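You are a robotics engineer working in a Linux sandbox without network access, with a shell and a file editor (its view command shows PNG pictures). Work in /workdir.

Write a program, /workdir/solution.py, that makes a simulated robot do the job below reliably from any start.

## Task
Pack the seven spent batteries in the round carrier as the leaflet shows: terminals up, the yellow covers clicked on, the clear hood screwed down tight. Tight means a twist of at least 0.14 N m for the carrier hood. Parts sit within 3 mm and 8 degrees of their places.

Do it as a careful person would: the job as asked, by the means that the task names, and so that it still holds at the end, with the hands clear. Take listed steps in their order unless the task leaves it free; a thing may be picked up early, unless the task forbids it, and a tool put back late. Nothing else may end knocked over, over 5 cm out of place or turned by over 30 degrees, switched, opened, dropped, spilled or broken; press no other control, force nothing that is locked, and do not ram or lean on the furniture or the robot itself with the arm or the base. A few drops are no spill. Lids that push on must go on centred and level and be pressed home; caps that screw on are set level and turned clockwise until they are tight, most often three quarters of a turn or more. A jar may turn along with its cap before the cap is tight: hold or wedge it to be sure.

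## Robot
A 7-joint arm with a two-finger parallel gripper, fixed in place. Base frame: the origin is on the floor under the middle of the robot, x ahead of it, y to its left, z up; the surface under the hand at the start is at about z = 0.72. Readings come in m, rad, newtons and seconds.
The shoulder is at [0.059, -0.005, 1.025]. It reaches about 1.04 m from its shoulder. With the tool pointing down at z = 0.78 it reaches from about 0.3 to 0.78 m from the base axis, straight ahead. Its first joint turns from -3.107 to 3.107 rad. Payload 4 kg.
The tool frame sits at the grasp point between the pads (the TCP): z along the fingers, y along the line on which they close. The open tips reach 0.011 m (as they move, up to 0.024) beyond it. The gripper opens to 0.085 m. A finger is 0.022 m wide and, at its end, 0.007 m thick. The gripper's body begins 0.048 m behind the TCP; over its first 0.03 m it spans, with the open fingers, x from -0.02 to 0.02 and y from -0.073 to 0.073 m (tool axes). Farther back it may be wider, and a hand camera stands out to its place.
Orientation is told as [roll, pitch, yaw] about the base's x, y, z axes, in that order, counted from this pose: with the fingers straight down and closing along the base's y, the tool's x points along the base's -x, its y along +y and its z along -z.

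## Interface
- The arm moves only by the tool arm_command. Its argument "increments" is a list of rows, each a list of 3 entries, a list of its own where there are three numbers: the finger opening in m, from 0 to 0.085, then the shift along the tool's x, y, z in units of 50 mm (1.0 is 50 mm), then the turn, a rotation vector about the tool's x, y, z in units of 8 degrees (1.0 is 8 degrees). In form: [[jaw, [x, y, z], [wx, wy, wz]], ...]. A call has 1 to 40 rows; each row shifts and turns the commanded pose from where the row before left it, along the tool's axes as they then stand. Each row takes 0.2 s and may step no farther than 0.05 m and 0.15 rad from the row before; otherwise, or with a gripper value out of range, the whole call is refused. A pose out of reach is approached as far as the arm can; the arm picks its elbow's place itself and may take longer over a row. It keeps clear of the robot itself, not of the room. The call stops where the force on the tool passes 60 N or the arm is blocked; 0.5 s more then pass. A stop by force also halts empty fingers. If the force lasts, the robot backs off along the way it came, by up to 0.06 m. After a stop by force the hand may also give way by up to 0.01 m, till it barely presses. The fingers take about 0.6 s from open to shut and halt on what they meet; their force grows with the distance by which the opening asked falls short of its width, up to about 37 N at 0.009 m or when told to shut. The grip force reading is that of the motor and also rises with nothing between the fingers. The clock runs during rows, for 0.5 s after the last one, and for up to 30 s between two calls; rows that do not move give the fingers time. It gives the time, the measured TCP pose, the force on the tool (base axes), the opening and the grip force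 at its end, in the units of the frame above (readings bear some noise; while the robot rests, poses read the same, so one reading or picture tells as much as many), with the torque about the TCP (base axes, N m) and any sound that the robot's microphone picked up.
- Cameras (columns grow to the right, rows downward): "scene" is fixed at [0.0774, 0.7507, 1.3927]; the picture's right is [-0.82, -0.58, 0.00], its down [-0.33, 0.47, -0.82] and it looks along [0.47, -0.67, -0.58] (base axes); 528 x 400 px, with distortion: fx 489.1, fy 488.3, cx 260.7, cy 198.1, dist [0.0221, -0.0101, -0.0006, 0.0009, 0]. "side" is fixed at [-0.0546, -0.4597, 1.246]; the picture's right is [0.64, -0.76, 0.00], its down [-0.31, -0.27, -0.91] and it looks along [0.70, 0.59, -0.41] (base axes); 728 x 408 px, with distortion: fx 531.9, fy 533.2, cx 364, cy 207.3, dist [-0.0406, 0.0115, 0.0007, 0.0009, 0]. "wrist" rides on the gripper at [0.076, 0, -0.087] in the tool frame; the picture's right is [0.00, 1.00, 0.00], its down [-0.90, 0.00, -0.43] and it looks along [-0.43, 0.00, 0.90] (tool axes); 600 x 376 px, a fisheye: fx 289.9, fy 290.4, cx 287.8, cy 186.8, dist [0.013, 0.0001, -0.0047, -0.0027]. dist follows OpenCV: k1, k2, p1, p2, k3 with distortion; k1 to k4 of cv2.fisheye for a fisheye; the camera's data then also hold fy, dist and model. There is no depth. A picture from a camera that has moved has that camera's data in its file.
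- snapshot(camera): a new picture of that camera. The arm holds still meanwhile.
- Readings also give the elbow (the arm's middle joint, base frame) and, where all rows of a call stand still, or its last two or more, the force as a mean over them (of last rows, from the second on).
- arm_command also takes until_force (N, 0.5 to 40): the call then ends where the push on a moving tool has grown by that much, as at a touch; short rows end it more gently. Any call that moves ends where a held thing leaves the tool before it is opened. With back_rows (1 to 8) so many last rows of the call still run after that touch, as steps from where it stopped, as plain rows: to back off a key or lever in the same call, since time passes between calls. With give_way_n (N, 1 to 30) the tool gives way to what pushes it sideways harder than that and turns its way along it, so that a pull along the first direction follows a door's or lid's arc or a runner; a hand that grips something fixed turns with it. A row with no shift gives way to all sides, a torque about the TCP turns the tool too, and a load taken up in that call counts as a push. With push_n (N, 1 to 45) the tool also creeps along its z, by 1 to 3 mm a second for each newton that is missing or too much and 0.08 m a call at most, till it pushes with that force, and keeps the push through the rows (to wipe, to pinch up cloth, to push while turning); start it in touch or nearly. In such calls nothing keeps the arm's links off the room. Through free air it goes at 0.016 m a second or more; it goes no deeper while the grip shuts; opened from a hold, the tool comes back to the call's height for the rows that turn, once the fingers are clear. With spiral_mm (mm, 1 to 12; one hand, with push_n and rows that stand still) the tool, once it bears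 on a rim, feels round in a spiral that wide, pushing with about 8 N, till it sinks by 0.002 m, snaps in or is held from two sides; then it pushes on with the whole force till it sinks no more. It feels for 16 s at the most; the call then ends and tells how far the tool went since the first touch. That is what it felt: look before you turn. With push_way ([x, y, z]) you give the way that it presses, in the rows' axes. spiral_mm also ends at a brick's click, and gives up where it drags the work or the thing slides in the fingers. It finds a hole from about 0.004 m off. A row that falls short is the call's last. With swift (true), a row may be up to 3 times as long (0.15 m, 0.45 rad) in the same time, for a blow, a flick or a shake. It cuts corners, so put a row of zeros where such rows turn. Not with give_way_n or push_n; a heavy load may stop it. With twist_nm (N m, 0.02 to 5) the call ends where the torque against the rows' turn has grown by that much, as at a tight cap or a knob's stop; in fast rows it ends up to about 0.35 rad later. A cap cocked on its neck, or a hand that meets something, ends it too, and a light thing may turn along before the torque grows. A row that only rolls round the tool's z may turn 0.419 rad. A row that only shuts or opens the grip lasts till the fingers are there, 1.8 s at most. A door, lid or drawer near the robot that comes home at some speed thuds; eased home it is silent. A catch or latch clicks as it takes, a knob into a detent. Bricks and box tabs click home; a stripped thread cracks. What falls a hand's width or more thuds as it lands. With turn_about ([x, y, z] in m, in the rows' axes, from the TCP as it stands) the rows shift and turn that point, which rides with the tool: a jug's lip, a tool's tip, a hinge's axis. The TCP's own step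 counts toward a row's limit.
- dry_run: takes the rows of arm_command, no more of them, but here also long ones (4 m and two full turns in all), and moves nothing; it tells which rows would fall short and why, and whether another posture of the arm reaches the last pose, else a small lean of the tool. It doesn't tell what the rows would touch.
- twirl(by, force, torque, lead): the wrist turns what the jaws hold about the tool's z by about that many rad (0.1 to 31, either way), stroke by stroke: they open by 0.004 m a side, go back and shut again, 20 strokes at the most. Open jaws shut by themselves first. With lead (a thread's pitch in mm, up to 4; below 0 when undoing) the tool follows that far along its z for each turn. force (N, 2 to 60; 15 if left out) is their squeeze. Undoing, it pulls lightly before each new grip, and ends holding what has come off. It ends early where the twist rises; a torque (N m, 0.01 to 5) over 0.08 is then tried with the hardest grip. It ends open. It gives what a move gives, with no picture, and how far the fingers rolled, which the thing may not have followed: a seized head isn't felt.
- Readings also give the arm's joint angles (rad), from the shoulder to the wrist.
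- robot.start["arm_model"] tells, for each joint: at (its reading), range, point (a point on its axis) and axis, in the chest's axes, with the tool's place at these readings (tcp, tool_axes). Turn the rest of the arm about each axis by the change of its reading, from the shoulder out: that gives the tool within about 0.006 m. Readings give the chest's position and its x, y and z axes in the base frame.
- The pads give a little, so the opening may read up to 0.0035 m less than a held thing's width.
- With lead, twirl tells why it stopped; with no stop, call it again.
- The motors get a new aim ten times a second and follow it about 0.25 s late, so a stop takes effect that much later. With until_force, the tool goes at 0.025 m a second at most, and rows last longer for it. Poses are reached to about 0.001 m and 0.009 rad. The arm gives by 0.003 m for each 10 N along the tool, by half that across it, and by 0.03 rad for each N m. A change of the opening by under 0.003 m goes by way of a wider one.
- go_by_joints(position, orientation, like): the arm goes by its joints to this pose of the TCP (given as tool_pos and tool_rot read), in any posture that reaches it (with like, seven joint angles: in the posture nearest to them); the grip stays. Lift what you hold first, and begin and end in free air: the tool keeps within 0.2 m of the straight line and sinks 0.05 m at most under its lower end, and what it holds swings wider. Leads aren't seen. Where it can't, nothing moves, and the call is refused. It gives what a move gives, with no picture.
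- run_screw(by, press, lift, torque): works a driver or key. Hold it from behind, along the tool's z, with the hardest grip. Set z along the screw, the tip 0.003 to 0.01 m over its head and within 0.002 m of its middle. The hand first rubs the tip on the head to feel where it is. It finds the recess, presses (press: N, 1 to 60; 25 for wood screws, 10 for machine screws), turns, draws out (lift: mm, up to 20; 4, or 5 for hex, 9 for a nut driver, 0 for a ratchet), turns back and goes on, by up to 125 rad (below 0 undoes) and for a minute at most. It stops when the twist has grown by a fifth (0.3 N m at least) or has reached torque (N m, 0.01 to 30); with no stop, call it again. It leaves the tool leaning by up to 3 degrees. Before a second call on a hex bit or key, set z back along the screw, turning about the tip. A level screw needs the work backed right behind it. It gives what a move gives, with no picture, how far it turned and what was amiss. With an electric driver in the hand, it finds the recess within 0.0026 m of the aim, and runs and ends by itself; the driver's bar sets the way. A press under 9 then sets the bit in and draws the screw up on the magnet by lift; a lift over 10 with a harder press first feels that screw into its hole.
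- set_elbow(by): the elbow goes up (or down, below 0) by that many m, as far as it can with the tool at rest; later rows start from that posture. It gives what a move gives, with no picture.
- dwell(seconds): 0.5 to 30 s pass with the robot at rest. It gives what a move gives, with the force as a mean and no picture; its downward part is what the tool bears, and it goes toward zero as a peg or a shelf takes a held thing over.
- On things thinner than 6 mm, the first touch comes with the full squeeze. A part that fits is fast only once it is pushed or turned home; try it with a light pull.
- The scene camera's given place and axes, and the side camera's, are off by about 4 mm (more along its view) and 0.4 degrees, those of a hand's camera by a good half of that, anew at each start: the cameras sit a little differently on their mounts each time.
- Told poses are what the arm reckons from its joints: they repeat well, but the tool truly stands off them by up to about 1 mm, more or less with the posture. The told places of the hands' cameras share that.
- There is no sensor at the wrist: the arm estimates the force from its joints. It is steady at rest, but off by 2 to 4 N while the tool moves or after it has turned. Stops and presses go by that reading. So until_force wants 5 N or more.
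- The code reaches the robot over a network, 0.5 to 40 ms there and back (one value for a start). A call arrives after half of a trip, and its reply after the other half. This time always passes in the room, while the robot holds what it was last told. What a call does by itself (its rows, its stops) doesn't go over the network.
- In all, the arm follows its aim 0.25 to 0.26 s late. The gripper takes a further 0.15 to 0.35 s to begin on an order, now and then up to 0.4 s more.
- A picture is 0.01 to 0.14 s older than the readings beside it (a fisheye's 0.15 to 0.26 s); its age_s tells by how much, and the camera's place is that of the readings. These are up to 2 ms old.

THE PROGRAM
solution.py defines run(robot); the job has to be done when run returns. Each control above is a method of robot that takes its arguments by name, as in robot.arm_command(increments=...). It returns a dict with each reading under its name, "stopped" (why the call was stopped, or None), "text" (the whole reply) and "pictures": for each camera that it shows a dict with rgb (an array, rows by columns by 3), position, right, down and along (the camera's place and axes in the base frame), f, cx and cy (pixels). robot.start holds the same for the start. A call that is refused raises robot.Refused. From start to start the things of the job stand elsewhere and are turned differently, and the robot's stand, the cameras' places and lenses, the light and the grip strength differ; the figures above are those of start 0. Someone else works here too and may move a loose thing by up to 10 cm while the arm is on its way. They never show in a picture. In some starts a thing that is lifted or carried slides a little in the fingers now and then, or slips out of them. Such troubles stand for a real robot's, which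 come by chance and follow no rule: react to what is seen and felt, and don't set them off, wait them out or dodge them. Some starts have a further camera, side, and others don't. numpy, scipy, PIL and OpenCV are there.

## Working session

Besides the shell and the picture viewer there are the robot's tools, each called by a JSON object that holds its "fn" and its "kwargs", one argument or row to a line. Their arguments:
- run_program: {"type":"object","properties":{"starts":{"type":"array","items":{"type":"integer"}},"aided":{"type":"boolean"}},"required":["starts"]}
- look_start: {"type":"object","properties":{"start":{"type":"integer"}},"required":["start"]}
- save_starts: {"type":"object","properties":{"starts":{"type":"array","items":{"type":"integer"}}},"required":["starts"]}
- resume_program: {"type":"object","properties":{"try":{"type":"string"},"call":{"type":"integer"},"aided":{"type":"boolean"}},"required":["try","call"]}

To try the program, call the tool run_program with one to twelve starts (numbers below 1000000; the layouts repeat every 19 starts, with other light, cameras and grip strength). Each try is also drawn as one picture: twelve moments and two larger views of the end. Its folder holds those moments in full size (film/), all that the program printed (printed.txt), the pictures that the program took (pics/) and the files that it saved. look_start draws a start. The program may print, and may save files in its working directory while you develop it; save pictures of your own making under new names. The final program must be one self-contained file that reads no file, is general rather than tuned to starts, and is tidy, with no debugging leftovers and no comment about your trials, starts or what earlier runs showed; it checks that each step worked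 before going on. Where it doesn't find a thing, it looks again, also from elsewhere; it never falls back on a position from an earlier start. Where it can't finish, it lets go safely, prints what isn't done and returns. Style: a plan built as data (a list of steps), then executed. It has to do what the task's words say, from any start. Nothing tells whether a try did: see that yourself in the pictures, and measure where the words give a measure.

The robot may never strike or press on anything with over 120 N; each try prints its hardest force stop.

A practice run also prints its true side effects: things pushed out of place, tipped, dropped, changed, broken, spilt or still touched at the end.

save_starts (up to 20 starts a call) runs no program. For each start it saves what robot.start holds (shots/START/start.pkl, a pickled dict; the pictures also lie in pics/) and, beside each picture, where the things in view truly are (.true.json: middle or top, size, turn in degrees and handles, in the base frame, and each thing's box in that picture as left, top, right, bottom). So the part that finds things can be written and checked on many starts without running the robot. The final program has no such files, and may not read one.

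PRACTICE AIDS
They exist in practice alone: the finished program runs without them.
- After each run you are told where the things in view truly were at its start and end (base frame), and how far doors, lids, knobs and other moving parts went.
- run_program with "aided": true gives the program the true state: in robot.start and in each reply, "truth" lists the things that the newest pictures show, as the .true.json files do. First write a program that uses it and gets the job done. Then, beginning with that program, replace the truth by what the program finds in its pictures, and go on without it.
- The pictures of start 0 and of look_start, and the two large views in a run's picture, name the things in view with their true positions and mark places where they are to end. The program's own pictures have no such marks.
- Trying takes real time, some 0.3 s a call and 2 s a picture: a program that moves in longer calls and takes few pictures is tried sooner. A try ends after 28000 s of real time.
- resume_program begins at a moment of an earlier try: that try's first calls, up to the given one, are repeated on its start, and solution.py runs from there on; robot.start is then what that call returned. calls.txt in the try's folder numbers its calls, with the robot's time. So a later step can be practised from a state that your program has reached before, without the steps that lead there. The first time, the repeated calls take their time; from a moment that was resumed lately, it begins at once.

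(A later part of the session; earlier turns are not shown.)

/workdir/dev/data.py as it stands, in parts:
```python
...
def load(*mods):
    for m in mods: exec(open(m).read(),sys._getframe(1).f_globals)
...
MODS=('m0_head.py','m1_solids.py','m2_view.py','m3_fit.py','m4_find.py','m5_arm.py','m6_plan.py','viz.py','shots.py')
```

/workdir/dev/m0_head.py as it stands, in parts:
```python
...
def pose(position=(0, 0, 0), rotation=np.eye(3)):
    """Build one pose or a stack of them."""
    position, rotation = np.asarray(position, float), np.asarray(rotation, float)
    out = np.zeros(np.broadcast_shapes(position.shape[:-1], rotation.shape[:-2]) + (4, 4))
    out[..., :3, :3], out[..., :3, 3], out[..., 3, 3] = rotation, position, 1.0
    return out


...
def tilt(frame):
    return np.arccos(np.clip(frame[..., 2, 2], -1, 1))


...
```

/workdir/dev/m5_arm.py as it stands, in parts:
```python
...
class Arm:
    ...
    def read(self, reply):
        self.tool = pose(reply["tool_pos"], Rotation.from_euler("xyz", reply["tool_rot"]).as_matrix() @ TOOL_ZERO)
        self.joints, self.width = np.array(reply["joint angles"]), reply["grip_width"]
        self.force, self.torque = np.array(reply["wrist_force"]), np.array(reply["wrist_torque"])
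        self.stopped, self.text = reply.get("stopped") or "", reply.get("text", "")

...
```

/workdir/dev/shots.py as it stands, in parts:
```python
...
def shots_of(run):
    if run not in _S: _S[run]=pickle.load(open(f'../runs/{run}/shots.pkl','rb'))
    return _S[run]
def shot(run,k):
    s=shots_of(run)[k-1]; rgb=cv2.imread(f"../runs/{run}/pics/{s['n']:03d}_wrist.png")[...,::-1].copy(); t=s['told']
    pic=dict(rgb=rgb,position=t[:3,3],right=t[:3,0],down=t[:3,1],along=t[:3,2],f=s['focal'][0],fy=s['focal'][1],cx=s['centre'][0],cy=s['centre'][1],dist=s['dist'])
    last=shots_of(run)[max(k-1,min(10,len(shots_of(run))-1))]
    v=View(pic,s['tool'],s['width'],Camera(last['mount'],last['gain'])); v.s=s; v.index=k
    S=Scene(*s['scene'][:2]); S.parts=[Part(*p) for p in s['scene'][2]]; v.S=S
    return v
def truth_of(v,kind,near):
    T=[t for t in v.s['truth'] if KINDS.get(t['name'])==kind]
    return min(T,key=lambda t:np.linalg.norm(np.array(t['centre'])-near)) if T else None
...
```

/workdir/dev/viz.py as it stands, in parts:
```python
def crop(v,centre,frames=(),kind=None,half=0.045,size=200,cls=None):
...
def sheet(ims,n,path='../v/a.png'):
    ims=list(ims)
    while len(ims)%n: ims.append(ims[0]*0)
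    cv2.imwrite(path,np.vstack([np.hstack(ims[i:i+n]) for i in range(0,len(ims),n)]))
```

```bash
cd /workdir/dev; cat m7_job.py dbg.py; ls ../runs/012_start0/pics | head -50; ls ../runs/012_start0/pics | wc -l
```

```text
# ---------------------------------------------------------------- the job

# Looks at the bench: the place, from the carrier along the board's axes; the side on which the
# camera stands, from straight away from the robot; the view's slant and its distance.
LOOKS_BEFORE = ((0, 0.17, 140, 25, 0.33), (0, -0.12, 140, 30, 0.30), (0.04, -0.33, 135, 30, 0.28))
LOOKS_AT_CARRIER = ((0, 0, 100, 35, 0.22), (0, 0, 20, 12, 0.22), (0, 0, -70, 30, 0.22), (0, 0, -140, 14, 0.22))
LOOKS_AFTER = ((0, -0.12, -140, 30, 0.30), (0.06, -0.30, -125, 35, 0.28))
LOOKS_NEARBY = ((0, 0, 125, 25, 0.27), (0, 0, 30, 15, 0.27), (0, 0, -110, 25, 0.27))
LOOKS_AFAR = ((0.05, 0.36, 120, 20, 0.33), (0.12, 0.3, 150, 35, 0.3), (0, 0.3, -120, 20, 0.33),
              (0.12, -0.3, -150, 35, 0.3), (0.03, -0.45, -90, 20, 0.33), (0.05, -0.42, 130, 25, 0.33))
ENTRY = {"large": 0.018, "medium": 0.018, "block": 0.018, "cover": 0.012, "hood": 0.012}    # depth of the fit
STAND_OFF = 0.075                   # the hand's distance from a grasp for the last look
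STROKE = 1.5 * np.pi
ATTEMPTS = 8

Step = namedtuple("Step", "name action done")


class Job:
    """The actions from which the plan is made; each checks its result and raises Trouble if it is bad."""

    def __init__(self, robot):
        self.arm = Arm(robot)
        self.first_view = View(robot.start["pictures"]["wrist"], self.arm.tool, self.arm.width, self.arm.camera)
        self.scene = self.held = self.grasp = None
        self.lost = []              # places at which parts went missing
        self.screwed = 0.0          # the angle by which the hood has been turned
        self.surveyed = self.tight = self.clear = False

    # ------------------------------------------------------------ moving

    def hand(self):
        points = [hand_points(round(max(self.arm.jaw, self.arm.width), 3))]
        if self.held:
            points += [solid.surface(0.008) for solid in part_solids(self.held.kind, self.grasp.hold)]
        return np.vstack(points)

    def solids(self, wary):
        """What the hand keeps clear of; if wary, that includes wherever an unseen part might stand."""
        if self.scene is None:
            return [box((0.2, 2), (-2, 2), (0, BENCH_Z + 0.2))]
        unseen = box((BENCH_FRONT, LEAFLET_BACK), WORK_AREA_Y, (0, 0.1), frame=self.scene.board)
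        return self.scene.floors() + self.scene.obstacles(self.held) + [unseen] * wary

    def check(self, goal=None):
        """Make sure that the held part is still there, and that the hand has arrived."""
        arm, part = self.arm, self.held
        if part:
            part.frame = arm.tool @ self.grasp.hold
            if arm.width < min(SIZE[part.kind][1], self.grasp.width) - 0.006:
                self.held = None
                self.lose(part)
                raise Trouble(f"the {part.kind} slipped out of the fingers")
        if goal is not None and gap(arm.tool, goal) > 0.005:
            raise Trouble(f"the hand did not get to its goal ({arm.stopped or 'out of reach'})")

    def go(self, goal, wary=False):
        self.arm.travel(goal, self.solids(wary), self.hand())
        self.check(goal)

    def rise(self, height):
        goal = self.arm.kinematics.drawn_in(shifted(self.arm.tool, height * UP)[None])[0]
        self.arm.move(goal, step=0.02, rest=1)
        self.check(goal)

    # ------------------------------------------------------------ looking

    def look_at(self, target, side, slant, distance):
        """A view of the target from about the given side, or None if the arm cannot get one."""
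        arm = self.arm
        changes = grid(np.radians([0, -15, 15, -30, 30, -50, 50]), np.radians([0, -10, 10, 20]), [0, 0.03, 0.06, 0.1])
        outwards = target - arm.kinematics.shoulder
        tools = view_poses(target, changes + [np.arctan2(outwards[1], outwards[0]) + side, slant, distance])
        costs = 0.5 * arm.kinematics.best(tools, arm.joints)[1] + np.abs(changes) @ [1.5, 2, 10]
        for index in np.argsort(costs)[:np.isfinite(costs).sum()]:
            if clearance(self.hand(), tools[index], self.solids(True)) > 0.02:
                self.go(tools[index], wary=True)
                return arm.look()
        return None

    def look_round(self, centre, looks, sense):
        if not self.held:
            self.arm.jaw = OPEN
        frame = pose(np.append(centre[:2], self.scene.board[2, 3] + 0.02), self.scene.board[:3, :3])
        views = [self.look_at(apply(frame, [(x, y, 0)])[0], sense * np.radians(side), np.radians(slant), distance)
                 for x, y, side, slant, distance in looks]
        return [view for view in views if view]

    def sense(self):
        """The side to begin a round of looks on, so that the wrist has to turn one way only."""
        return np.copysign(1, self.arm.joints[6])

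    def find_board(self):
        """Find the carrier, from the first picture or from elsewhere, and the board round it."""
        others = (self.look_at(np.array([0.6, y, BENCH_Z]), 2.3 * self.sense(), 0.5, 0.42) for y in (0.1, 0.35, -0.2))
        for view in filter(None, itertools.chain([self.first_view], others)):
            carrier, quality = spot_carrier(view)
            if quality > GOOD_MATCH["carrier"]:
                self.scene = Scene(carrier, spot_board(view, carrier))
                return
        raise Trouble("the carrier is not to be seen")

    def survey(self):
        """Calibrate the hand camera on the carrier and find all the parts."""
        if self.scene is None:
            self.find_board()
        scene, sense = self.scene, self.sense()
        before, close, after = (self.look_round(scene.carrier[:3, 3], looks, sense)
                                for looks in (LOOKS_BEFORE, LOOKS_AT_CARRIER, LOOKS_AFTER))
        if len(close) < 3 or not scene.find_carrier(close):
            self.find_carrier()
            raise Trouble("the carrier has moved")
        carrier, miss = calibrate(close, scene.carrier)
        if miss > 0.7:
            self.arm.camera.mount = np.eye(4)
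            raise Trouble("the views of the carrier do not agree")
        views = before + close + after
        scene.settle_board(carrier, views)
        scene.find_parts(views)
        self.surveyed = True
        if scene.missing():
            self.search()

    def find_carrier(self):
        for looks in LOOKS_NEARBY, LOOKS_BEFORE:
            if self.scene.find_carrier(self.look_round(self.scene.carrier[:3, 3], looks, self.sense())):
                return
        raise Trouble("the carrier is not to be seen")

    def lose(self, part):
        self.scene.parts.remove(part)
        self.lost.append(part.frame[:3, 3])

    def review(self, view):
        """Notice what has been moved; True if nothing has."""
        gone = self.scene.gone(view)
        for part in gone:
            self.lose(part)
        if self.scene.track_carrier(view, 0.7) is False:
            self.find_carrier()
            return False
        return not gone

    def search(self):
        """Look for the missing parts where they were lost, and then all over the bench."""
        scene, views = self.scene, []
        rounds = [(place, LOOKS_NEARBY) for place in self.lost[:2]]
        rounds += [(scene.board[:3, 3], looks) for looks in (LOOKS_BEFORE + LOOKS_AFTER, LOOKS_AFAR, LOOKS_AT_CARRIER)]
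        for centre, looks in rounds:
            if not scene.missing():
                break
            fresh = self.look_round(centre, looks, self.sense())
            for view in fresh:
                self.review(view)
            views += fresh
            scene.find_parts(views)
        self.lost = []

    # ------------------------------------------------------------ picking up and putting down

    def choose(self, kind):
        """The loose part of a kind that is easiest to grip."""
        if self.lost or not self.scene.loose(kind):
            self.search()
        choices = [(part, choose_grasp(self.scene, part, self.arm)) for part in self.scene.loose(kind)]
        if not choices:
            raise Trouble(f"no loose {kind} is to be seen")
        part, grasp = min(choices, key=lambda choice: choice[1].cost)
        if grasp.tool is None:
            self.lose(part)
            raise Trouble(f"the hand cannot get at the {kind}")
        return part, grasp

    def pick(self, kind):
        """Take a last look at a loose part of the kind, grip it and lift it."""
        arm, scene = self.arm, self.scene
        part, grasp = self.choose(kind)
        arm.jaw = grasp.opening
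        self.go(arm.kinematics.drawn_in(backed_off(grasp.tool, STAND_OFF)[None])[0])
        view = arm.look()
        if not scene.sharpen(part, view):
            self.lose(part)
            raise Trouble(f"the {kind} is no longer where it was seen")
        if not self.review(view):
            raise Trouble("something has been moved")
        grasp = choose_grasp(scene, part, arm)
        if grasp.tool is None:
            raise Trouble(f"the hand cannot get at the {kind}")
        arm.jaw = grasp.opening
        self.go(backed_off(grasp.tool, LEAD_IN))
        for _ in range(2):
            if gap(arm.tool, grasp.tool) > 0.002:
                arm.move(grasp.tool, step=0.005, rest=1, until_force=7)
        if gap(arm.tool, grasp.tool) < 0.004:
            arm.grip(SHUT)
        if arm.jaw > SHUT or not grasp.width - 0.003 < arm.width < grasp.span + 0.003:
            arm.grip(grasp.opening)
            arm.move(backed_off(grasp.tool, LEAD_IN))
            self.lose(part)
            raise Trouble(f"the fingers did not close on the {kind}")
        if arm.width > grasp.width + 0.002:
            grasp = grasp._replace(width=arm.width, detours=max(grasp.detours, 1))
        self.held, self.grasp, part.sights = part, grasp, []
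        self.rise(0.03)

    def offer(self, target, height):
        """Bring the held part over a target and see how it sits in the fingers."""
        self.go(self.arm.kinematics.drawn_in(shifted(target @ inverse(self.grasp.hold), height * UP)[None])[0])
        view = self.arm.look()
        self.grasp = self.grasp._replace(hold=fit_hold(self.held.kind, self.grasp.hold, view))
        self.check()
        return view

    def lower(self, goal, entry):
        """Line the tool up over the goal and go down till the part touches; tells how far short that is."""
        arm = self.arm
        arm.move(shifted(goal, (self.held.frame - goal @ self.grasp.hold)[2, 3] * UP))
        for _ in range(2):
            self.check()
            arm.move(shifted(goal, (entry + 0.005) * UP), step=0.005, rest=1, until_force=7)
        self.check()
        arm.move(shifted(goal, -0.008 * UP), step=0.003, until_force=6)
        self.check()
        return (arm.tool - goal)[2, 3]

    def let_go(self, distance):
        part, arm = self.held, self.arm
        part.frame, self.held = arm.tool @ self.grasp.hold, None
        arm.grip(arm.width + RELEASE)
        arm.move(backed_off(arm.tool, distance), step=0.015, rest=2)
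        return part

    def put_down(self):
        """Put the held part on a free place, as nearly upright as the hand allows."""
        rest = choose_rest(self.scene, self.held, self.grasp, self.arm)
        if rest is None:
            raise Trouble(f"there is no place to put the {self.held.kind} down")
        self.offer(rest, LEAD_IN)
        goal = rest @ inverse(self.grasp.hold)
        if self.lower(goal, 0.003) > 0.004:
            self.arm.move(shifted(goal, -0.004 * UP), step=0.002, until_force=7)
            self.check()
        part = self.let_go(LEAD_IN)
        part.frame = self.scene.rested(part.kind, part.frame)

    def fetch(self, kind):
        """Get a part of the kind into the fingers so that it can be packed."""
        for _ in range(5):
            if not self.held:
                self.pick(kind)
            if not self.grasp.detours:
                return
            self.put_down()
        raise Trouble(f"the {kind} cannot be gripped from above")

    # ------------------------------------------------------------ packing

    def press(self, force, **options):
        self.arm.follow([], 5, push_n=force, **options)
        self.check()

    def put_in(self, kind, socket):
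        """Lower the held part into its seat; False if it stays on the rim."""
        arm, scene = self.arm, self.scene
        way = choose_way_round(scene, self.held, self.grasp, arm, scene.seat(kind, socket))
        if way is None:
            raise Trouble(f"the hand cannot get the {kind} to its seat")
        view = self.offer(scene.seat(kind, socket) @ way, HOVER[kind])
        if not scene.track_carrier(view, 0.0):
            self.find_carrier()
            return False
        goal = shifted(scene.seat(kind, socket) @ way @ inverse(self.grasp.hold), THREAD_TRAVEL * (kind == "hood") * UP)
        if clearance(hand_points(self.grasp.width), goal, scene.obstacles(self.held) + scene.floors()) < 0.001:
            raise Trouble(f"the {kind} has slid too far in the fingers")
        slack = 0.4 * ENTRY[kind]
        if self.lower(goal, ENTRY[kind]) > slack:
            self.press(12, spiral_mm=4)
        if (arm.tool - goal)[2, 3] < slack:
            return True
        self.rise(ENTRY[kind])
        return False

    def pack(self, kind, socket=None):
        """Put a battery into its socket, a cover onto its battery or the hood onto its thread."""
        self.fetch(kind)
        if not any(self.put_in(kind, socket) for _ in range(3)):
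            raise Trouble(f"the {kind} does not go into its seat")
        self.press(5 if kind == "hood" else 15)
        part = self.let_go(0.05)
        view = self.arm.look()
        self.scene.track_carrier(view, 0.0)
        if not self.scene.take_seat(part, socket, view):
            self.lose(part)
            raise Trouble(f"the {kind} does not sit in its place")

    # ------------------------------------------------------------ the hood

    def knob_grasp(self, hood):
        """The level grasp on the knob's flats from which the wrist can turn a whole stroke."""
        outwards = hood.frame[:3, 3] - self.arm.kinematics.shoulder
        wanted = np.arctan2(outwards[1], outwards[0]) + STROKE / 2
        nearest = wanted + wrap(8 * (heading(hood.frame) - wanted) + np.pi) / 8
        return pose(hood.frame[:3, 3] + (tip_reach(KNOB_FLATS) - 0.004) * UP, pointing_down(nearest))

    def grip_knob(self, hood):
        """Turn the open hand back, see where the knob is and grip it gently."""
        arm, tool = self.arm, self.knob_grasp(hood)
        arm.jaw = KNOB_FLATS + 0.018
        if gap(arm.tool, tool) > 0.006:
            self.go(backed_off(tool, LEAD_IN))
            arm.move(tool, step=0.005, rest=2, until_force=7)
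        else:
            outwards = tool[:3, 3] - arm.kinematics.shoulder
            now, then = wrap(heading(np.array([arm.tool, tool])) - np.arctan2(outwards[1], outwards[0]))
            arm.roll(now - then, 0.4)
            arm.move(tool, rest=2)
        self.check(tool)
        if not self.scene.track_knob(hood, arm.look()):
            self.lose(hood)
            raise Trouble("the hood's knob is not where it was")
        arm.move(self.knob_grasp(hood), rest=1)
        arm.grip(KNOB_FLATS - 0.005)
        if abs(arm.width - KNOB_FLATS) > 0.004:
            raise Trouble("the fingers did not close on the knob")

    def screw_hood(self):
        """Turn the hood clockwise, stroke by stroke, till it is down and takes the torque."""
        arm, hood = self.arm, self.scene.packed("hood")
        turns = 2 * np.pi * THREAD_TRAVEL / THREAD_PITCH
        while self.screwed < 1.6 * turns:
            self.grip_knob(hood)
            quick = np.clip(0.92 * turns - self.screwed, 0, STROKE)
            angle = arm.roll(quick, 0.4, push_n=6, twist_nm=0.25) if quick > 0.2 else 0.0
            if angle < STROKE - 0.2:
                angle += arm.roll(STROKE - angle, 0.08, push_n=10, twist_nm=0.25)
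            self.screwed += angle
            hood.frame = shifted(turned(hood.frame, -angle), -angle / (2 * np.pi) * THREAD_PITCH * UP)
            self.tight = "torque" in arm.stopped and self.takes_torque()
            arm.grip(KNOB_FLATS + 0.018)
            if self.tight:
                return
        self.screwed, hood.place = 0.0, None
        raise Trouble("the hood's thread does not take")

    def takes_torque(self):
        """Turn a little farther, pressing the carrier down, and read the twist that the knob holds."""
        self.arm.roll(0.06, 0.015, push_n=15)
        return self.arm.torque[2] > TIGHT + 0.25

    def withdraw(self):
        """Lift the hand clear and see that the hood is down."""
        hood = self.scene.packed("hood")
        self.arm.move(backed_off(self.arm.tool, 0.03), step=0.015, rest=2)
        seen = self.scene.track_knob(hood, self.arm.look())
        if not seen or gap(hood.frame, self.scene.seat("hood")) > 0.004:
            self.tight = False
            raise Trouble("the hood is not down")
        self.rise(0.06)
        self.clear = True

    # ------------------------------------------------------------ working through the plan

    def recover(self):
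        """After a failed attempt: empty the fingers and let whatever has dropped come to rest."""
        try:
            if self.held:
                self.put_down()
        except Trouble as trouble:
            print(f"Could not put the part down: {trouble}.")
        self.arm.wait(2.0)

    def give_up(self):
        """Set down what is still held, where it is, and lift the hand."""
        arm = self.arm
        if self.held:
            arm.move(pose(np.append(arm.tool[:2, 3], BENCH_Z), arm.tool[:3, :3]), step=0.01, until_force=6)
            self.let_go(LEAD_IN)
        elif arm.jaw < arm.width:
            arm.grip(arm.width + RELEASE)
        arm.move(arm.kinematics.drawn_in(arm.tool[None], BENCH_Z + 0.22)[0])

    def execute(self, plan):
        """Always work on the first step that is not done, until all are or one has failed too often."""
        attempts = dict.fromkeys(plan, ATTEMPTS)
        while undone := [step for step in plan if not step.done()]:
            step = undone[0]
            if not attempts[step]:
                self.give_up()
                print("Not done: " + "; ".join(step.name for step in undone) + ".")
                return
            attempts[step] -= 1
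            try:
                step.action()
            except Trouble as trouble:
                print(f"Could not {step.name} this time: {trouble}.")
                self.recover()
        print("The carrier is packed and its hood is tight.")


def make_plan(job):
    """The leaflet's steps, in its order."""
    def packing(name, kind, socket=None):
        return Step(name, partial(job.pack, kind, socket), lambda: job.surveyed and job.scene.packed(kind, socket))

    def sockets(kind):
        return [socket for socket, fits in enumerate(SOCKETS) if fits == kind]

    return [
        Step("find the carrier and the parts", job.survey, lambda: job.surveyed),
        *[packing(f"put a {kind} battery into socket {socket + 1}", kind, socket)
          for kind in ("large", "medium", "block") for socket in sockets(kind)],
        *[packing(f"click a cover onto the battery in socket {socket + 1}", "cover", socket)
          for socket in sockets("block")],
        packing("set the hood on", "hood"),
        Step("screw the hood tight", job.screw_hood, lambda: job.tight),
        Step("take the hand away", job.withdraw, lambda: job.clear),
    ]


def run(robot):
    job = Job(robot)
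    job.execute(make_plan(job))


# ================================================================ DEV ONLY
import pickle, time, traceback
_KINDS={'large battery':'large','medium battery':'medium','block battery':'block','terminal cover':'cover','carrier hood':'hood','battery carrier':'carrier'}
_G=dict(truth=None,shots=[],t=0,log=open('log.txt','w'),job=None)
def _p(*a): print(f"[{_G['t']:.0f}#{_G.get('n',0)}]",*a,file=_G['log'],flush=True)
def _mm(v): return '('+' '.join(f'{x*1000:.1f}' for x in v)+')'
def _err(kind,f):
    T=[t for t in _G['truth'] or [] if _KINDS.get(t['name'])==kind and 'size' in t]
    if not T: return ''
    c=f[:3,3]+{'hood':-0.041,'carrier':0.05}.get(kind,0)*f[:3,2]
    t=min(T,key=lambda t:np.linalg.norm(c-t['centre'])); per={'hood':45}.get(kind,180)
    dy=(np.degrees(heading(f))-t['yaw']-90*(kind=='carrier')+per/2)%per-per/2
    return f"err{_mm(c-t['centre'])} tilt {np.degrees(tilt(f)):.0f}/{t['tilt']}"+(f" dyaw {dy:.0f}" if kind not in CELLS else '')
class _Rob:
    def __init__(s,r): s.r=r; s.start=r.start; s.Refused=r.Refused; _G['truth']=r.start.get('truth')
    def __getattr__(s,name):
        def f(**k):
            o=getattr(s.r,name)(**k); _G['n']=_G.get('n',0)+1; _G['t']=o.get('t',_G['t'])
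            if name=='snapshot': _G['truth']=o.get('truth')
            else:
                g={a:b for a,b in k.items() if a in('push_n','twist_nm','spiral_mm')}
                heard=[l for l in o['text'].split('\n') if l.startswith(('heard','the tool went'))]
                if g or heard or o['stopped']:
                    _p('    ',name[:4],g or '',f"z={o['tool_pos'][2]} F={o['wrist_force']} Tz={o['wrist_torque'][2]} w={o['grip_width']} ff={o['finger_force']}",*heard,(o['stopped'] or '')[:48])
            return o
        return f
def _wrap(cls,name,after=None,before=None):
    old=getattr(cls,name) if cls else globals()[name]
    def new(*a,**k):
        b=before(*a,**k) if before else None
        r=old(*a,**k)
        if after: after(r,b,*a,**k)
        return r
    setattr(cls,name,new) if cls else globals().__setitem__(name,new)
def _shot(v,b,arm):
    j=_G['job']; S=j.scene; v.index=len(_G['shots'])+1
    _G['shots'].append(dict(told=v.told,tool=v.tool,width=arm.width,focal=v.focal,centre=v.centre,dist=v.distortion,mount=arm.camera.mount,gain=arm.camera.gain,truth=_G['truth'],n=_G['n'],
        by=traceback.extract_stack()[-3].name,held=(j.held.kind,j.grasp.hold) if j.held else None,
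        scene=(S.carrier,S.board,[(p.kind,p.frame,p.quality,[],p.place) for p in S.parts]) if S else None))
_wrap(Arm,'look',_shot)
_wrap(None,'calibrate',lambda r,b,vs,c:_p('calib',round(r[1],2),_err('carrier',r[0]),_mm(vs[0].camera.mount[:3,3])))
_wrap(Scene,'find_parts',lambda r,b,S,vs:[_p('find',len(vs),'views; missing',S.missing())]+[_p('   ',p.kind,p.frame[:3,3].round(3),f'q={p.quality:.2f} tilt {np.degrees(tilt(p.frame)):.0f}') for p in S.parts if p not in b],lambda S,vs:list(S.parts))
_wrap(Scene,'sharpen',lambda r,b,S,p,v:_p(f' sharpen pic{v.index}',p.kind,r,p.frame[:3,3].round(3),'moved',_mm((p.frame-b)[:3,3]),f"q={Match(p.kind,[(v,v.clear)]).quality(p.frame):.2f} tilt {np.degrees(tilt(p.frame)):.0f}",_err(p.kind,p.frame)),lambda S,p,v:p.frame)
_wrap(Scene,'gone',lambda r,b,S,v:r and _p(f' gone pic{v.index}',[(p.kind,p.frame[:3,3].round(3)) for p in r]))
_wrap(Scene,'track_carrier',lambda r,b,S,v,l:r is None or _p(f'  carrier pic{v.index}',r,'moved',_mm((S.carrier-b)[:3,3]),f"q={S.carrier_match([v]).quality(S.carrier):.2f} shown={S.carrier_match([v]).shown(S.carrier):.2f}",_err('carrier',S.carrier)),lambda S,v,l:S.carrier)
_wrap(Scene,'find_carrier',lambda r,b,S,vs:_p('find_carrier',r,S.carrier[:3,3].round(3),round(np.degrees(heading(S.carrier))),round(S.carrier_match(vs).quality(S.carrier),2)))
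_wrap(Scene,'track_knob',lambda r,b,S,h,v:_p(f'  knob pic{v.index}',r,'moved',_mm((h.frame-b)[:3,3]),round(np.degrees(wrap(heading(h.frame)-heading(b)))),'off seat',_mm((h.frame-S.seat('hood'))[:3,3]),f"q={Match('hood',[(v,v.clear)]).quality(h.frame):.2f}",_err('hood',h.frame)),lambda S,h,v:h.frame)
_wrap(Scene,'take_seat',lambda r,b,S,p,s,v:_p(f'  seated pic{v.index}',r,f"q={(S.match(p.kind,p.frame,[v],[p]) or Match(p.kind,[(v,v.clear)])).quality(p.frame):.2f}",_err(p.kind,p.frame)))
_wrap(None,'fit_hold',lambda r,b,k,h,v:_p(f'  hold pic{v.index}',_mm((r-h)[:3,3]),f"pitch {np.degrees(turn_vector(r[:3,:3]@h[:3,:3].T)[1]):.1f} q={Match(k,[(v,v.clear)]).quality(v.tool@r):.2f}",_err(k,v.tool@r)))
_wrap(Job,'pick',lambda r,b,j,k:_p(f" picked d{j.grasp.detours:.0f} cost {j.grasp.cost:.1f} w={j.arm.width} tooltilt {np.degrees(np.arccos(min(1,-j.grasp.tool[2,2]))):.0f}"))
_wrap(Job,'lower',lambda r,b,j,g,e:_p(f"  lowered short={r*1000:.1f} lateral",_mm((j.arm.tool-g)[:2,3])))
_wrap(Job,'pack',None,lambda j,k,s=None:_p('PACK',k,s))
_wrap(Job,'put_down',None,lambda j:_p(' put_down'))
_wrap(Job,'search',None,lambda j:_p('SEARCH',j.scene.missing(),np.round(j.lost,3).tolist()))
_wrap(Job,'takes_torque',lambda r,b,j:_p('  torque',r,j.arm.torque[2],'turns',round(j.screwed/6.283,2)))
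_ti=Trouble.__init__
Trouble.__init__=lambda s,m:(_p('TROUBLE',m),_ti(s,m))[1]
def run(robot):
    job=_G['job']=Job(_Rob(robot)); job.first_view.index=0
    try: job.execute(make_plan(job))
    finally:
        pickle.dump(_G['shots'],open('shots.pkl','wb')); _p('cpu',round(time.process_time()))
000_scene.json
000_scene.png
000_side.json
000_side.png
000_wrist.json
000_wrist.png
003_wrist.json
003_wrist.png
005_wrist.json
005_wrist.png
007_wrist.json
007_wrist.png
010_wrist.json
010_wrist.png
012_wrist.json
012_wrist.png
016_wrist.json
016_wrist.png
020_wrist.json
020_wrist.png
022_wrist.json
022_wrist.png
024_wrist.json
024_wrist.png
027_wrist.json
027_wrist.png
031_wrist.json
031_wrist.png
035_wrist.json
035_wrist.png
039_wrist.json
039_wrist.png
042_wrist.json
042_wrist.png
044_wrist.json
044_wrist.png
046_wrist.json
046_wrist.png
050_wrist.json
050_wrist.png
052_wrist.json
052_wrist.png
055_wrist.json
055_wrist.png
057_wrist.json
057_wrist.png
061_wrist.json
061_wrist.png
063_wrist.json
063_wrist.png
366
```

```bash
cd /workdir/dev; cat shots.py t16.py viz.py data.py; ls ../runs/012_start0/pics | tail -4; ls ../runs/012_start0; du -sh ../runs; df -h /workdir | tail -1
```

```text
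import json
_S={}
def shots_of(run):
    if run not in _S: _S[run]=pickle.load(open(f'../runs/{run}/shots.pkl','rb'))
    return _S[run]
def shot(run,k):
    s=shots_of(run)[k-1]; rgb=cv2.imread(f"../runs/{run}/pics/{s['n']:03d}_wrist.png")[...,::-1].copy(); t=s['told']
    pic=dict(rgb=rgb,position=t[:3,3],right=t[:3,0],down=t[:3,1],along=t[:3,2],f=s['focal'][0],fy=s['focal'][1],cx=s['centre'][0],cy=s['centre'][1],dist=s['dist'])
    last=shots_of(run)[max(k-1,min(10,len(shots_of(run))-1))]
    v=View(pic,s['tool'],s['width'],Camera(last['mount'],last['gain'])); v.s=s; v.index=k
    S=Scene(*s['scene'][:2]); S.parts=[Part(*p) for p in s['scene'][2]]; v.S=S
    return v
def truth_of(v,kind,near):
    T=[t for t in v.s['truth'] if KINDS.get(t['name'])==kind]
    return min(T,key=lambda t:np.linalg.norm(np.array(t['centre'])-near)) if T else None
def whole(v): return np.clip(v.rgb*v.camera.gain*1.1,0,255).astype(np.uint8)[::-1,::-1,::-1].copy()
from data import *
load(*MODS)
ims=[]
for run,k in (('012_start0',10),('012_start0',39),('012_start0',85),('012_start1',10),('012_start1',36)):
    v=shot(run,k); p=min(v.S.loose(),key=lambda p:gap(p.frame,v.tool@pose((0,0,.09))))
    ims.append(crop(v,p.frame[:3,3],[p.frame],p.kind,half=0.035,size=300))
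for run,k in (('012_start0',92),('012_start0',98),('012_start34',23),('012_start21',25),('012_start1',55)):
    v=shot(run,k); kind,h=v.s['held']; f=v.tool@h
    ims.append(crop(v,f[:3,3],[f],kind,half=0.035,size=300))
sheet(ims,5)
a=cv2.imread('../v/a.png'); b=np.hstack([whole(shot('012_start0',110)),whole(shot('012_start0',108)),np.zeros((376,300,3),np.uint8)]); cv2.imwrite('../v/a.png',np.vstack([a,b]))
def crop(v,centre,frames=(),kind=None,half=0.045,size=200,cls=None):
    u=v.project(np.array(centre)); h=int(half*290/np.linalg.norm(v.told[:3,3]-centre)*1.1)+2
    def cut(im): return cv2.resize(cv2.getRectSubPix(im,(2*h+1,2*h+1),(float(u[0]),float(u[1]))),(size,size),interpolation=cv2.INTER_CUBIC)
    im=cut(np.clip(v.rgb*v.camera.gain*1.15,0,255).astype(np.uint8))[...,::-1].copy(); k=size/(2*h+1)
    for f,c in zip(frames,[(0,0,255),(255,255,0),(255,0,255)]):
        s=SHAPES[kind]; eye=(inverse(f)@v.frame)[:3,3]; fa=((eye-s.points[:,None])*s.normals).sum(-1)>0
        for p in v.project(apply(f,s.points[np.where(fa.all(1),s.creases,fa.any(1))>0])):
            q=((p-u)*k+size/2-0.5).round().astype(int); cv2.circle(im,(int(q[0]),int(q[1])),1,c,-1) if size>260 else cv2.line(im,(int(q[0]),int(q[1])),(int(q[0])+1,int(q[1])),c)
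    if cls is not None: im=np.vstack([cv2.cvtColor(cut(v.maps(0)[1].reshape(8,*v.rgb.shape[:2])[cls]),cv2.COLOR_GRAY2BGR),im])
    return im[::-1,::-1].copy()
def sheet(ims,n,path='../v/a.png'):
    ims=list(ims)
    while len(ims)%n: ims.append(ims[0]*0)
    cv2.imwrite(path,np.vstack([np.hstack(ims[i:i+n]) for i in range(0,len(ims),n)]))
import pickle,glob,time,sys
KINDS={'large battery':'large','medium battery':'medium','block battery':'block','terminal cover':'cover','carrier hood':'hood'}
def load(*mods):
    for m in mods: exec(open(m).read(),sys._getframe(1).f_globals)
RUNS=sorted(glob.glob('../runs/01[01]_start*'),key=lambda s:s[-2:])
MODS=('m0_head.py','m1_solids.py','m2_view.py','m3_fit.py','m4_find.py','m5_arm.py','m6_plan.py','viz.py','shots.py')
680_wrist.json
680_wrist.png
682_wrist.json
682_wrist.png
calls.txt
film
film.png
log.txt
pics
printed.txt
shots.pkl
solution.py
547M	../runs
/dev/vda        252G  2.0G   80G   3% /
```

```bash
cd /workdir; cat runs/012_start0/log.txt | cut -c1-170 | head -120
```

```text
[32#20] find_carrier True [0.635 0.179 0.727] 0 0.71
[32#20] calib 0.26 err(0.3 -0.8 -0.5) tilt 0/0 dyaw -0 (-0.9 0.4 0.4)
[32#20] find 9 views; missing {}
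[32#20]     hood [0.596 0.42  0.82 ] q=0.74 tilt 0
[32#20]     medium [ 0.601 -0.163  0.745] q=0.67 tilt 0
[32#20]     cover [ 0.527 -0.138  0.732] q=0.78 tilt 22
[32#20]     cover [ 0.757 -0.179  0.728] q=0.67 tilt 0
[32#20]     medium [ 0.651 -0.089  0.754] q=0.51 tilt 0
[32#20]     cover [ 0.525 -0.078  0.735] q=0.54 tilt 23
[32#20]     large [ 0.536 -0.016  0.759] q=0.61 tilt 0
[32#20]     block [ 0.557 -0.194  0.744] q=0.64 tilt 0
[32#20]     block [ 0.736 -0.109  0.753] q=0.63 tilt 0
[32#20]     block [0.511 0.117 0.744] q=0.62 tilt 0
[32#20]     large [0.62  0.034 0.759] q=0.46 tilt 0
[32#20] PACK large 0
[64#22]  sharpen pic10 large False [0.62  0.034 0.759] moved (0.0 0.0 0.0) q=0.29 tilt 0 err(-0.0 -1.1 -0.7) tilt 0/0
[64#22] TROUBLE the large is no longer where it was seen
[67#23] PACK large 0
[67#23] SEARCH {'large': 1} [[0.62, 0.034, 0.759]]
[84#31]   carrier pic12 True moved (-0.1 0.5 -0.3) q=0.64 shown=0.83 err(0.2 -0.3 -0.8) tilt 0/0 dyaw -0
[84#31]  gone pic13 [('medium', array([ 0.651, -0.089,  0.754]))]
[84#31] find 3 views; missing {'large': 1}
[84#31]     medium [ 0.65  -0.089  0.754] q=0.46 tilt 1
[111#42]   carrier pic17 True moved (-0.0 -0.7 -0.0) q=0.66 shown=0.98 err(0.2 -1.1 -0.8) tilt 0/0 dyaw -0
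[111#42] find 8 views; missing {'large': 1}
[155#56] find 14 views; missing {'large': 1}
[184#66]   carrier pic25 True moved (0.1 -0.1 0.1) q=0.67 shown=1.00 err(0.3 -1.2 -0.8) tilt 0/0 dyaw -0
[184#66]   carrier pic26 True moved (-0.2 0.9 0.1) q=0.77 shown=1.00 err(0.0 -0.3 -0.6) tilt 0/0 dyaw 0
[184#66]   carrier pic27 True moved (-0.1 0.1 0.1) q=0.69 shown=1.00 err(-0.1 -0.2 -0.6) tilt 0/0 dyaw -0
[184#66]   carrier pic28 True moved (-0.9 -1.2 -0.1) q=0.76 shown=1.00 err(-1.0 -1.4 -0.7) tilt 0/0 dyaw -0
[184#66] find 18 views; missing {'large': 1}
[196#68]  sharpen pic29 large True [ 0.536 -0.016  0.759] moved (-0.2 -0.3 0.0) q=0.56 tilt 0 err(0.1 -1.0 -0.7) tilt 0/0
[204#72]  picked d0 cost 0.0 w=0.0333 tooltilt 0
[210#75]   hold pic30 (-1.2 0.2 1.3) pitch -0.6 q=0.72 err(-0.2 -0.7 -1.0) tilt 1/1
[210#75]   carrier pic30 True moved (0.9 0.8 -0.0) q=0.60 shown=0.57 err(-0.1 -0.6 -0.7) tilt 0/0 dyaw -0
[217#79]      arm_  z=0.7933 F=[-0.8, -1.4, -0.1] Tz=0.03 w=0.0333 ff=36.1 stopped in row 11: the force on the tool changed
[217#79]   lowered short=-0.5 lateral (0.4 0.1)
[218#80]      arm_ {'push_n': 15} z=0.7931 F=[-6.6, -3.0, 13.9] Tz=0.07 w=0.0333 ff=36.3 
[222#83]   carrier pic31 True moved (-0.1 0.4 -0.0) q=0.60 shown=0.53 err(-0.2 -0.1 -0.7) tilt 0/0 dyaw -0
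[222#83]   seated pic31 True q=0.65 err(-0.2 -0.5 -1.0) tilt 0/0
[222#83] PACK large 4
[222#83] SEARCH {'large': 1} []
[250#96]   carrier pic35 True moved (0.4 -0.5 0.0) q=0.66 shown=0.86 err(0.2 -0.7 -0.7) tilt 0/0 dyaw 0
[250#96] find 5 views; missing {}
[250#96]     large [0.661 0.06  0.746] q=0.56 tilt 93
[262#99]  sharpen pic37 large True [0.662 0.061 0.745] moved (0.2 0.4 -1.2) q=0.67 tilt 90 err(-0.3 -0.2 -0.9) tilt 90/90
[262#99]   carrier pic37 True moved (-0.8 0.4 -0.7) q=0.59 shown=0.83 err(-0.6 -0.3 -1.5) tilt 0/0 dyaw -0
[270#103]  picked d1 cost 5.2 w=0.0329 tooltilt 15
[270#103]  put_down
[272#104] TROUBLE the arm refused a move: it found no way there; nothing moved
[272#104]  put_down
[283#108]   hold pic38 (-1.0 0.1 1.7) pitch 0.7 q=0.62 err(1.0 -0.4 -0.8) tilt 1/1
[289#112]      arm_  z=0.7729 F=[0.1, -1.1, -0.9] Tz=0.05 w=0.0329 ff=37.1 stopped in row 6: the force on the tool changed 
[289#112]   lowered short=-0.8 lateral (0.7 0.5)
[294#115] PACK large 4
[305#119]  sharpen pic39 large False [0.676 0.02  0.759] moved (0.0 0.0 0.0) q=0.28 tilt 0 err(1.6 -0.2 -0.6) tilt 0/0
[305#119] TROUBLE the large is no longer where it was seen
[308#120] PACK large 4
[308#120] SEARCH {'large': 1} [[0.676, 0.02, 0.759]]
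[325#128]   carrier pic41 True moved (0.4 0.0 -0.1) q=0.61 shown=0.86 err(-0.2 -0.3 -1.6) tilt 0/0 dyaw -0
[325#128] find 3 views; missing {'large': 1}
[351#139]   carrier pic46 True moved (0.5 -0.3 0.4) q=0.67 shown=0.86 err(0.3 -0.6 -1.1) tilt 0/0 dyaw -0
[351#139] find 8 views; missing {'large': 1}
[395#153] find 14 views; missing {'large': 1}
[425#163]   carrier pic54 True moved (-0.3 -0.8 0.2) q=0.67 shown=0.89 err(0.0 -1.4 -0.9) tilt 0/0 dyaw 0
[425#163]   carrier pic55 True moved (-0.1 1.0 0.2) q=0.76 shown=0.89 err(-0.1 -0.4 -0.7) tilt 0/0 dyaw 0
[425#163]   carrier pic56 True moved (0.3 0.2 -0.1) q=0.69 shown=0.84 err(0.2 -0.2 -0.8) tilt 0/0 dyaw -0
[425#163]   carrier pic57 True moved (0.1 -0.3 -0.1) q=0.76 shown=0.88 err(0.3 -0.6 -0.8) tilt 0/0 dyaw -0
[425#163] find 18 views; missing {'large': 1}
[425#163] TROUBLE no loose large is to be seen
[438#164] PACK large 4
[438#164] SEARCH {'large': 1} []
[461#175]   carrier pic61 True moved (0.1 -0.1 0.0) q=0.67 shown=0.87 err(0.3 -0.6 -0.8) tilt 0/0 dyaw -0
[461#175] find 5 views; missing {}
[461#175]     large [0.674 0.019 0.759] q=0.58 tilt 0
[466#177]  sharpen pic63 large False [0.674 0.019 0.759] moved (0.0 0.0 0.0) q=0.25 tilt 0 err(-0.2 -0.9 -0.7) tilt 0/0
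[466#177] TROUBLE the large is no longer where it was seen
[470#178] PACK large 4
[470#178] SEARCH {'large': 1} [[0.674, 0.019, 0.759]]
[486#186]   carrier pic65 True moved (-0.4 0.2 -0.3) q=0.61 shown=0.86 err(-0.1 -0.4 -1.1) tilt 0/0 dyaw -0
[486#186] find 3 views; missing {'large': 1}
[512#197]   carrier pic70 True moved (0.6 -0.3 0.1) q=0.66 shown=0.86 err(0.5 -0.7 -1.0) tilt 0/0 dyaw -0
[512#197] find 8 views; missing {'large': 1}
[558#211] find 14 views; missing {'large': 1}
[588#221]   carrier pic78 True moved (-0.2 -0.8 -0.0) q=0.66 shown=0.89 err(0.4 -1.5 -1.0) tilt 0/0 dyaw -0
[588#221]   carrier pic79 True moved (-0.4 1.0 0.2) q=0.76 shown=0.89 err(-0.1 -0.5 -0.8) tilt 0/0 dyaw 0
[588#221]   carrier pic80 True moved (-0.0 0.3 0.1) q=0.68 shown=0.84 err(-0.1 -0.2 -0.7) tilt 0/0 dyaw -0
[588#221]   carrier pic81 True moved (0.4 -0.2 -0.1) q=0.76 shown=0.89 err(0.3 -0.3 -0.8) tilt 0/0 dyaw -0
[588#221] find 18 views; missing {}
[588#221]     large [0.674 0.019 0.759] q=0.41 tilt 0
[597#223]  sharpen pic82 large True [0.673 0.018 0.759] moved (-0.5 -0.8 0.0) q=0.38 tilt 0 err(-0.8 -2.0 -0.7) tilt 0/0
[605#227]  picked d0 cost 0.0 w=0.0329 tooltilt 0
[606#229]   hold pic83 (-0.6 -0.1 0.1) pitch -0.4 q=0.69 err(-0.4 -0.6 -0.3) tilt 0/0
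[606#229]   carrier pic83 True moved (0.1 -0.4 -0.3) q=0.62 shown=0.54 err(0.4 -0.7 -1.1) tilt 0/0 dyaw 0
[614#233]      arm_  z=0.7926 F=[-1.3, 0.5, -0.6] Tz=0.0 w=0.0329 ff=37.0 stopped in row 11: the force on the tool changed
[614#233]   lowered short=0.4 lateral (-0.5 -0.1)
[616#234]      arm_ {'push_n': 15} z=0.7924 F=[-6.0, -0.9, 13.0] Tz=-0.07 w=0.0329 ff=37.1 
[619#237]   carrier pic84 True moved (0.1 0.4 -0.2) q=0.66 shown=0.58 err(0.5 -0.3 -1.2) tilt 0/0 dyaw 0
[619#237]   seated pic84 True q=0.54 err(0.1 -0.0 -1.5) tilt 0/0
[619#237] PACK medium 2
[622#239]  sharpen pic85 medium True [ 0.65  -0.088  0.754] moved (0.2 0.6 -0.3) q=0.38 tilt 0 err(-0.0 -0.4 -0.5) tilt 0/0
[629#243]  picked d0 cost 0.0 w=0.0252 tooltilt 0
[633#245]   hold pic86 (-0.4 -0.1 0.7) pitch -0.6 q=0.70 err(0.3 0.2 -1.1) tilt 1/0
[633#245]   carrier pic86 True moved (-0.4 -0.2 0.4) q=0.75 shown=0.57 err(0.1 -0.5 -0.8) tilt 0/0 dyaw -0
[640#249]      arm_  z=0.7895 F=[0.6, 0.7, 0.5] Tz=-0.04 w=0.0252 ff=36.6 stopped in row 11: the force on the tool changed
[640#249]   lowered short=-0.5 lateral (-0.6 0.7)
[642#250]      arm_ {'push_n': 15} z=0.7894 F=[-2.9, -0.8, 15.3] Tz=0.02 w=0.0252 ff=36.6 
[645#253]   carrier pic87 True moved (0.2 0.1 0.1) q=0.74 shown=0.47 err(0.2 -0.4 -0.7) tilt 0/0 dyaw -0
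[645#253]   seated pic87 True q=0.52 err(-0.3 0.2 -0.7) tilt 0/0
[645#253] PACK medium 6
[649#255]  sharpen pic88 medium True [ 0.601 -0.162  0.745] moved (-0.1 0.9 0.0) q=0.66 tilt 0 err(-0.1 -0.8 -0.5) tilt 0/0
[656#259]  picked d0 cost 0.0 w=0.0255 tooltilt 0
[659#261]   hold pic89 (-0.0 -0.0 0.4) pitch -0.8 q=0.71 err(0.3 -0.0 -0.6) tilt 1/0
[659#261]   carrier pic89 True moved (-0.3 -0.0 -0.2) q=0.60 shown=0.43 err(-0.0 -0.4 -0.9) tilt 0/0 dyaw 0
[666#265]      arm_  z=0.7897 F=[-0.5, 0.4, 0.8] Tz=-0.07 w=0.0255 ff=37.1 stopped in row 11: the force on the tool changed
[666#265]   lowered short=0.2 lateral (0.1 0.4)
[668#266]      arm_ {'push_n': 15} z=0.7894 F=[-4.5, -0.3, 14.4] Tz=0.01 w=0.0255 ff=36.8 
[671#269]   carrier pic90 True moved (-0.1 0.6 -0.7) q=0.66 shown=0.39 err(-0.1 0.2 -1.6) tilt 0/0 dyaw -0
[671#269]   seated pic90 True q=0.55 err(-0.7 0.6 -1.6) tilt 0/0
[671#269] PACK block 1
```

```bash
cd /workdir/dev; ls ../runs/012_start0/pics | grep wrist.png | cut -c1-3 | tr '\n' ' '; echo; python3 -c "
import pickle
s=pickle.load(open('../runs/012_start0/shots.pkl','rb')); print([x['n'] for x in s])"; head -12 ../runs/012_start0/calls.txt | cut -c1-150; sed -n 100,110p ../runs/012_start0/calls.txt | cut -c1-150
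```

```text
000 003 005 007 010 012 016 020 022 024 027 031 035 039 042 044 046 050 052 055 057 061 063 065 069 072 074 078 081 084 092 101 105 108 110 114 116 120 131 143 146 149 153 155 157 159 163 165 167 169 173 175 177 180 183 185 188 191 195 197 199 202 204 207 210 213 216 219 221 223 226 228 231 233 236 238 240 244 246 248 251 255 257 263 272 274 280 288 290 297 305 307 315 325 327 333 343 345 352 361 365 373 381 383 392 400 402 408 416 419 425 429 432 435 437 442 445 448 450 458 462 466 469 471 473 475 477 486 492 495 498 501 503 505 507 509 518 527 531 534 537 539 541 543 545 556 562 564 567 570 572 574 576 578 588 596 600 603 606 608 610 612 614 624 630 632 635 638 640 642 644 646 655 664 668 671 674 676 678 680 682 
[2, 4, 6, 8, 10, 13, 16, 18, 20, 22, 25, 28, 31, 33, 35, 37, 40, 42, 44, 46, 49, 51, 53, 56, 58, 60, 63, 66, 68, 75, 83, 87, 89, 91, 94, 96, 99, 108, 119, 122, 125, 128, 130, 132, 134, 137, 139, 141, 143, 146, 148, 150, 153, 155, 157, 160, 163, 166, 168, 170, 173, 175, 177, 180, 183, 186, 188, 190, 192, 195, 197, 199, 201, 204, 206, 208, 211, 213, 215, 218, 221, 223, 229, 237, 239, 245, 253, 255, 261, 269, 271, 279, 288, 290, 296, 305, 307, 314, 322, 326, 334, 342, 344, 352, 360, 362, 368, 376, 378, 384, 388, 391, 394, 396, 400, 403, 406, 408, 416, 420, 423, 426, 428, 430, 432, 434, 443, 449, 451, 454, 457, 459, 461, 463, 465, 474, 482, 486, 489, 492, 494, 496, 498, 500, 510, 516, 518, 521, 524, 526, 528, 530, 532, 541, 549, 553, 556, 559, 561, 563, 565, 567, 576, 582, 584, 587, 590, 592, 594, 596, 598, 607, 615, 619, 622, 625, 627, 629, 631, 633]
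1 5.6 s arm_command
2 5.6 s snapshot
3 8.1 s arm_command
4 8.1 s snapshot
5 10.1 s arm_command
6 10.1 s snapshot
7 12.8 s arm_command
8 12.8 s snapshot
9 16.1 s arm_command
10 16.1 s snapshot
11 21.4 s go_by_joints
12 22.5 s arm_command
100 264.8 s arm_command
101 266.9 s arm_command
102 268.7 s arm_command
103 269.9 s arm_command
104 271.7 s arm_command
105 272.9 s arm_command
106 281.6 s go_by_joints
107 283.1 s arm_command
108 283.2 s snapshot
109 284.1 s arm_command
110 286.0 s arm_command
```

```bash
cd /workdir/dev; export OMP_NUM_THREADS=1 OPENBLAS_NUM_THREADS=1
python3 - <<'E'
s=open('shots.py').read()
s=s.replace('''cv2.imread(f"../runs/{run}/pics/{s['n']:03d}_wrist.png")''','''cv2.imread(sorted(glob.glob(f"../runs/{run}/pics/*_wrist.png"),key=lambda p:int(p.split('/')[-1].split('_')[0]))[k])''')
open('shots.py','w').write(s)
E
python3 t16.py
```

```text
(no output)
```

View /workdir/v/a.png

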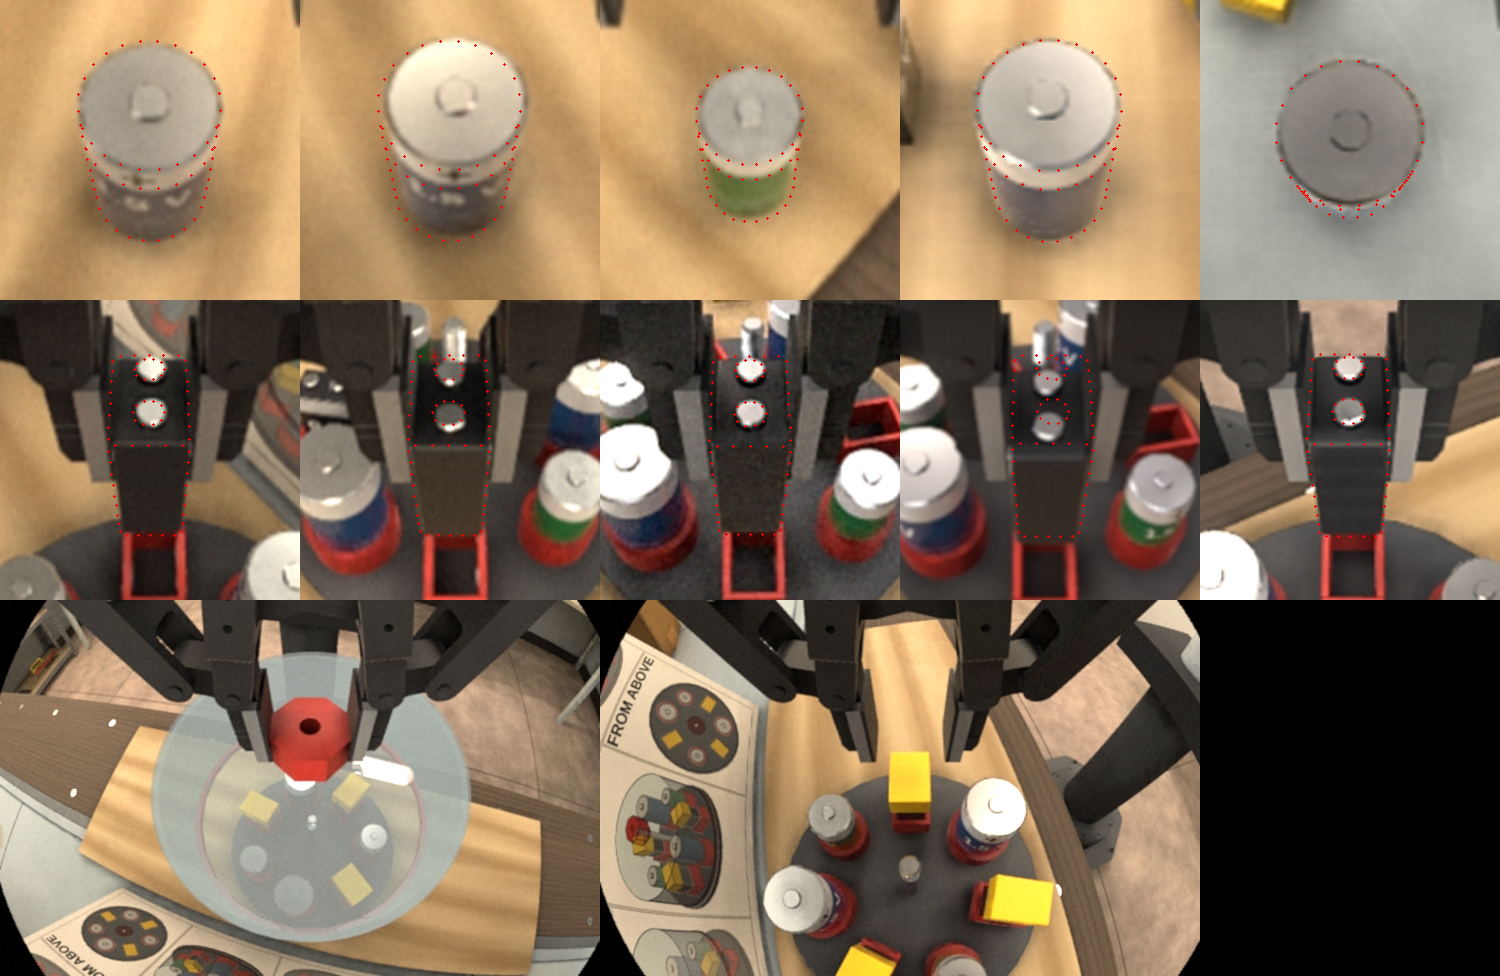

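```bash
cd /workdir/dev; export OMP_NUM_THREADS=1 OPENBLAS_NUM_THREADS=1
cat > t17.py <<'E'
from data import *
load(*MODS)
R=['012_start0','012_start1','012_start21','012_start34']
V=[]
for run in R:
    for k,s in enumerate(shots_of(run),1):
        if s['held'] and s['held'][0]=='block' and s['by']=='offer':
            v=shot(run,k); f=v.tool@s['held'][1]; t=truth_of(v,'block',f[:3,3])
            if t and t['tilt']<3 and tilt(f)<.05: V.append((run,k,v,f,t))
print(len(V)); print(V[0][4])
ims=[]
for run,k,v,f,t in V[::max(1,len(V)//8)][:8]:
    g=pose(np.array(t['centre'])+[0,-.0003,-.0007],f[:3,:3])
    ims.append(crop(v,(f@pose((0,0,.003)))[:3,3],[g],'block',half=0.024,size=380))
sheet(ims,4)
E
python3 t17.py
```

```text
34
{'name': 'block battery', 'centre': [0.671, 0.225, 0.836], 'size': [0.026, 0.018, 0.048], 'yaw': 51.0, 'tilt': 0, 'foot_top_z': [0.812, 0.861]}
```

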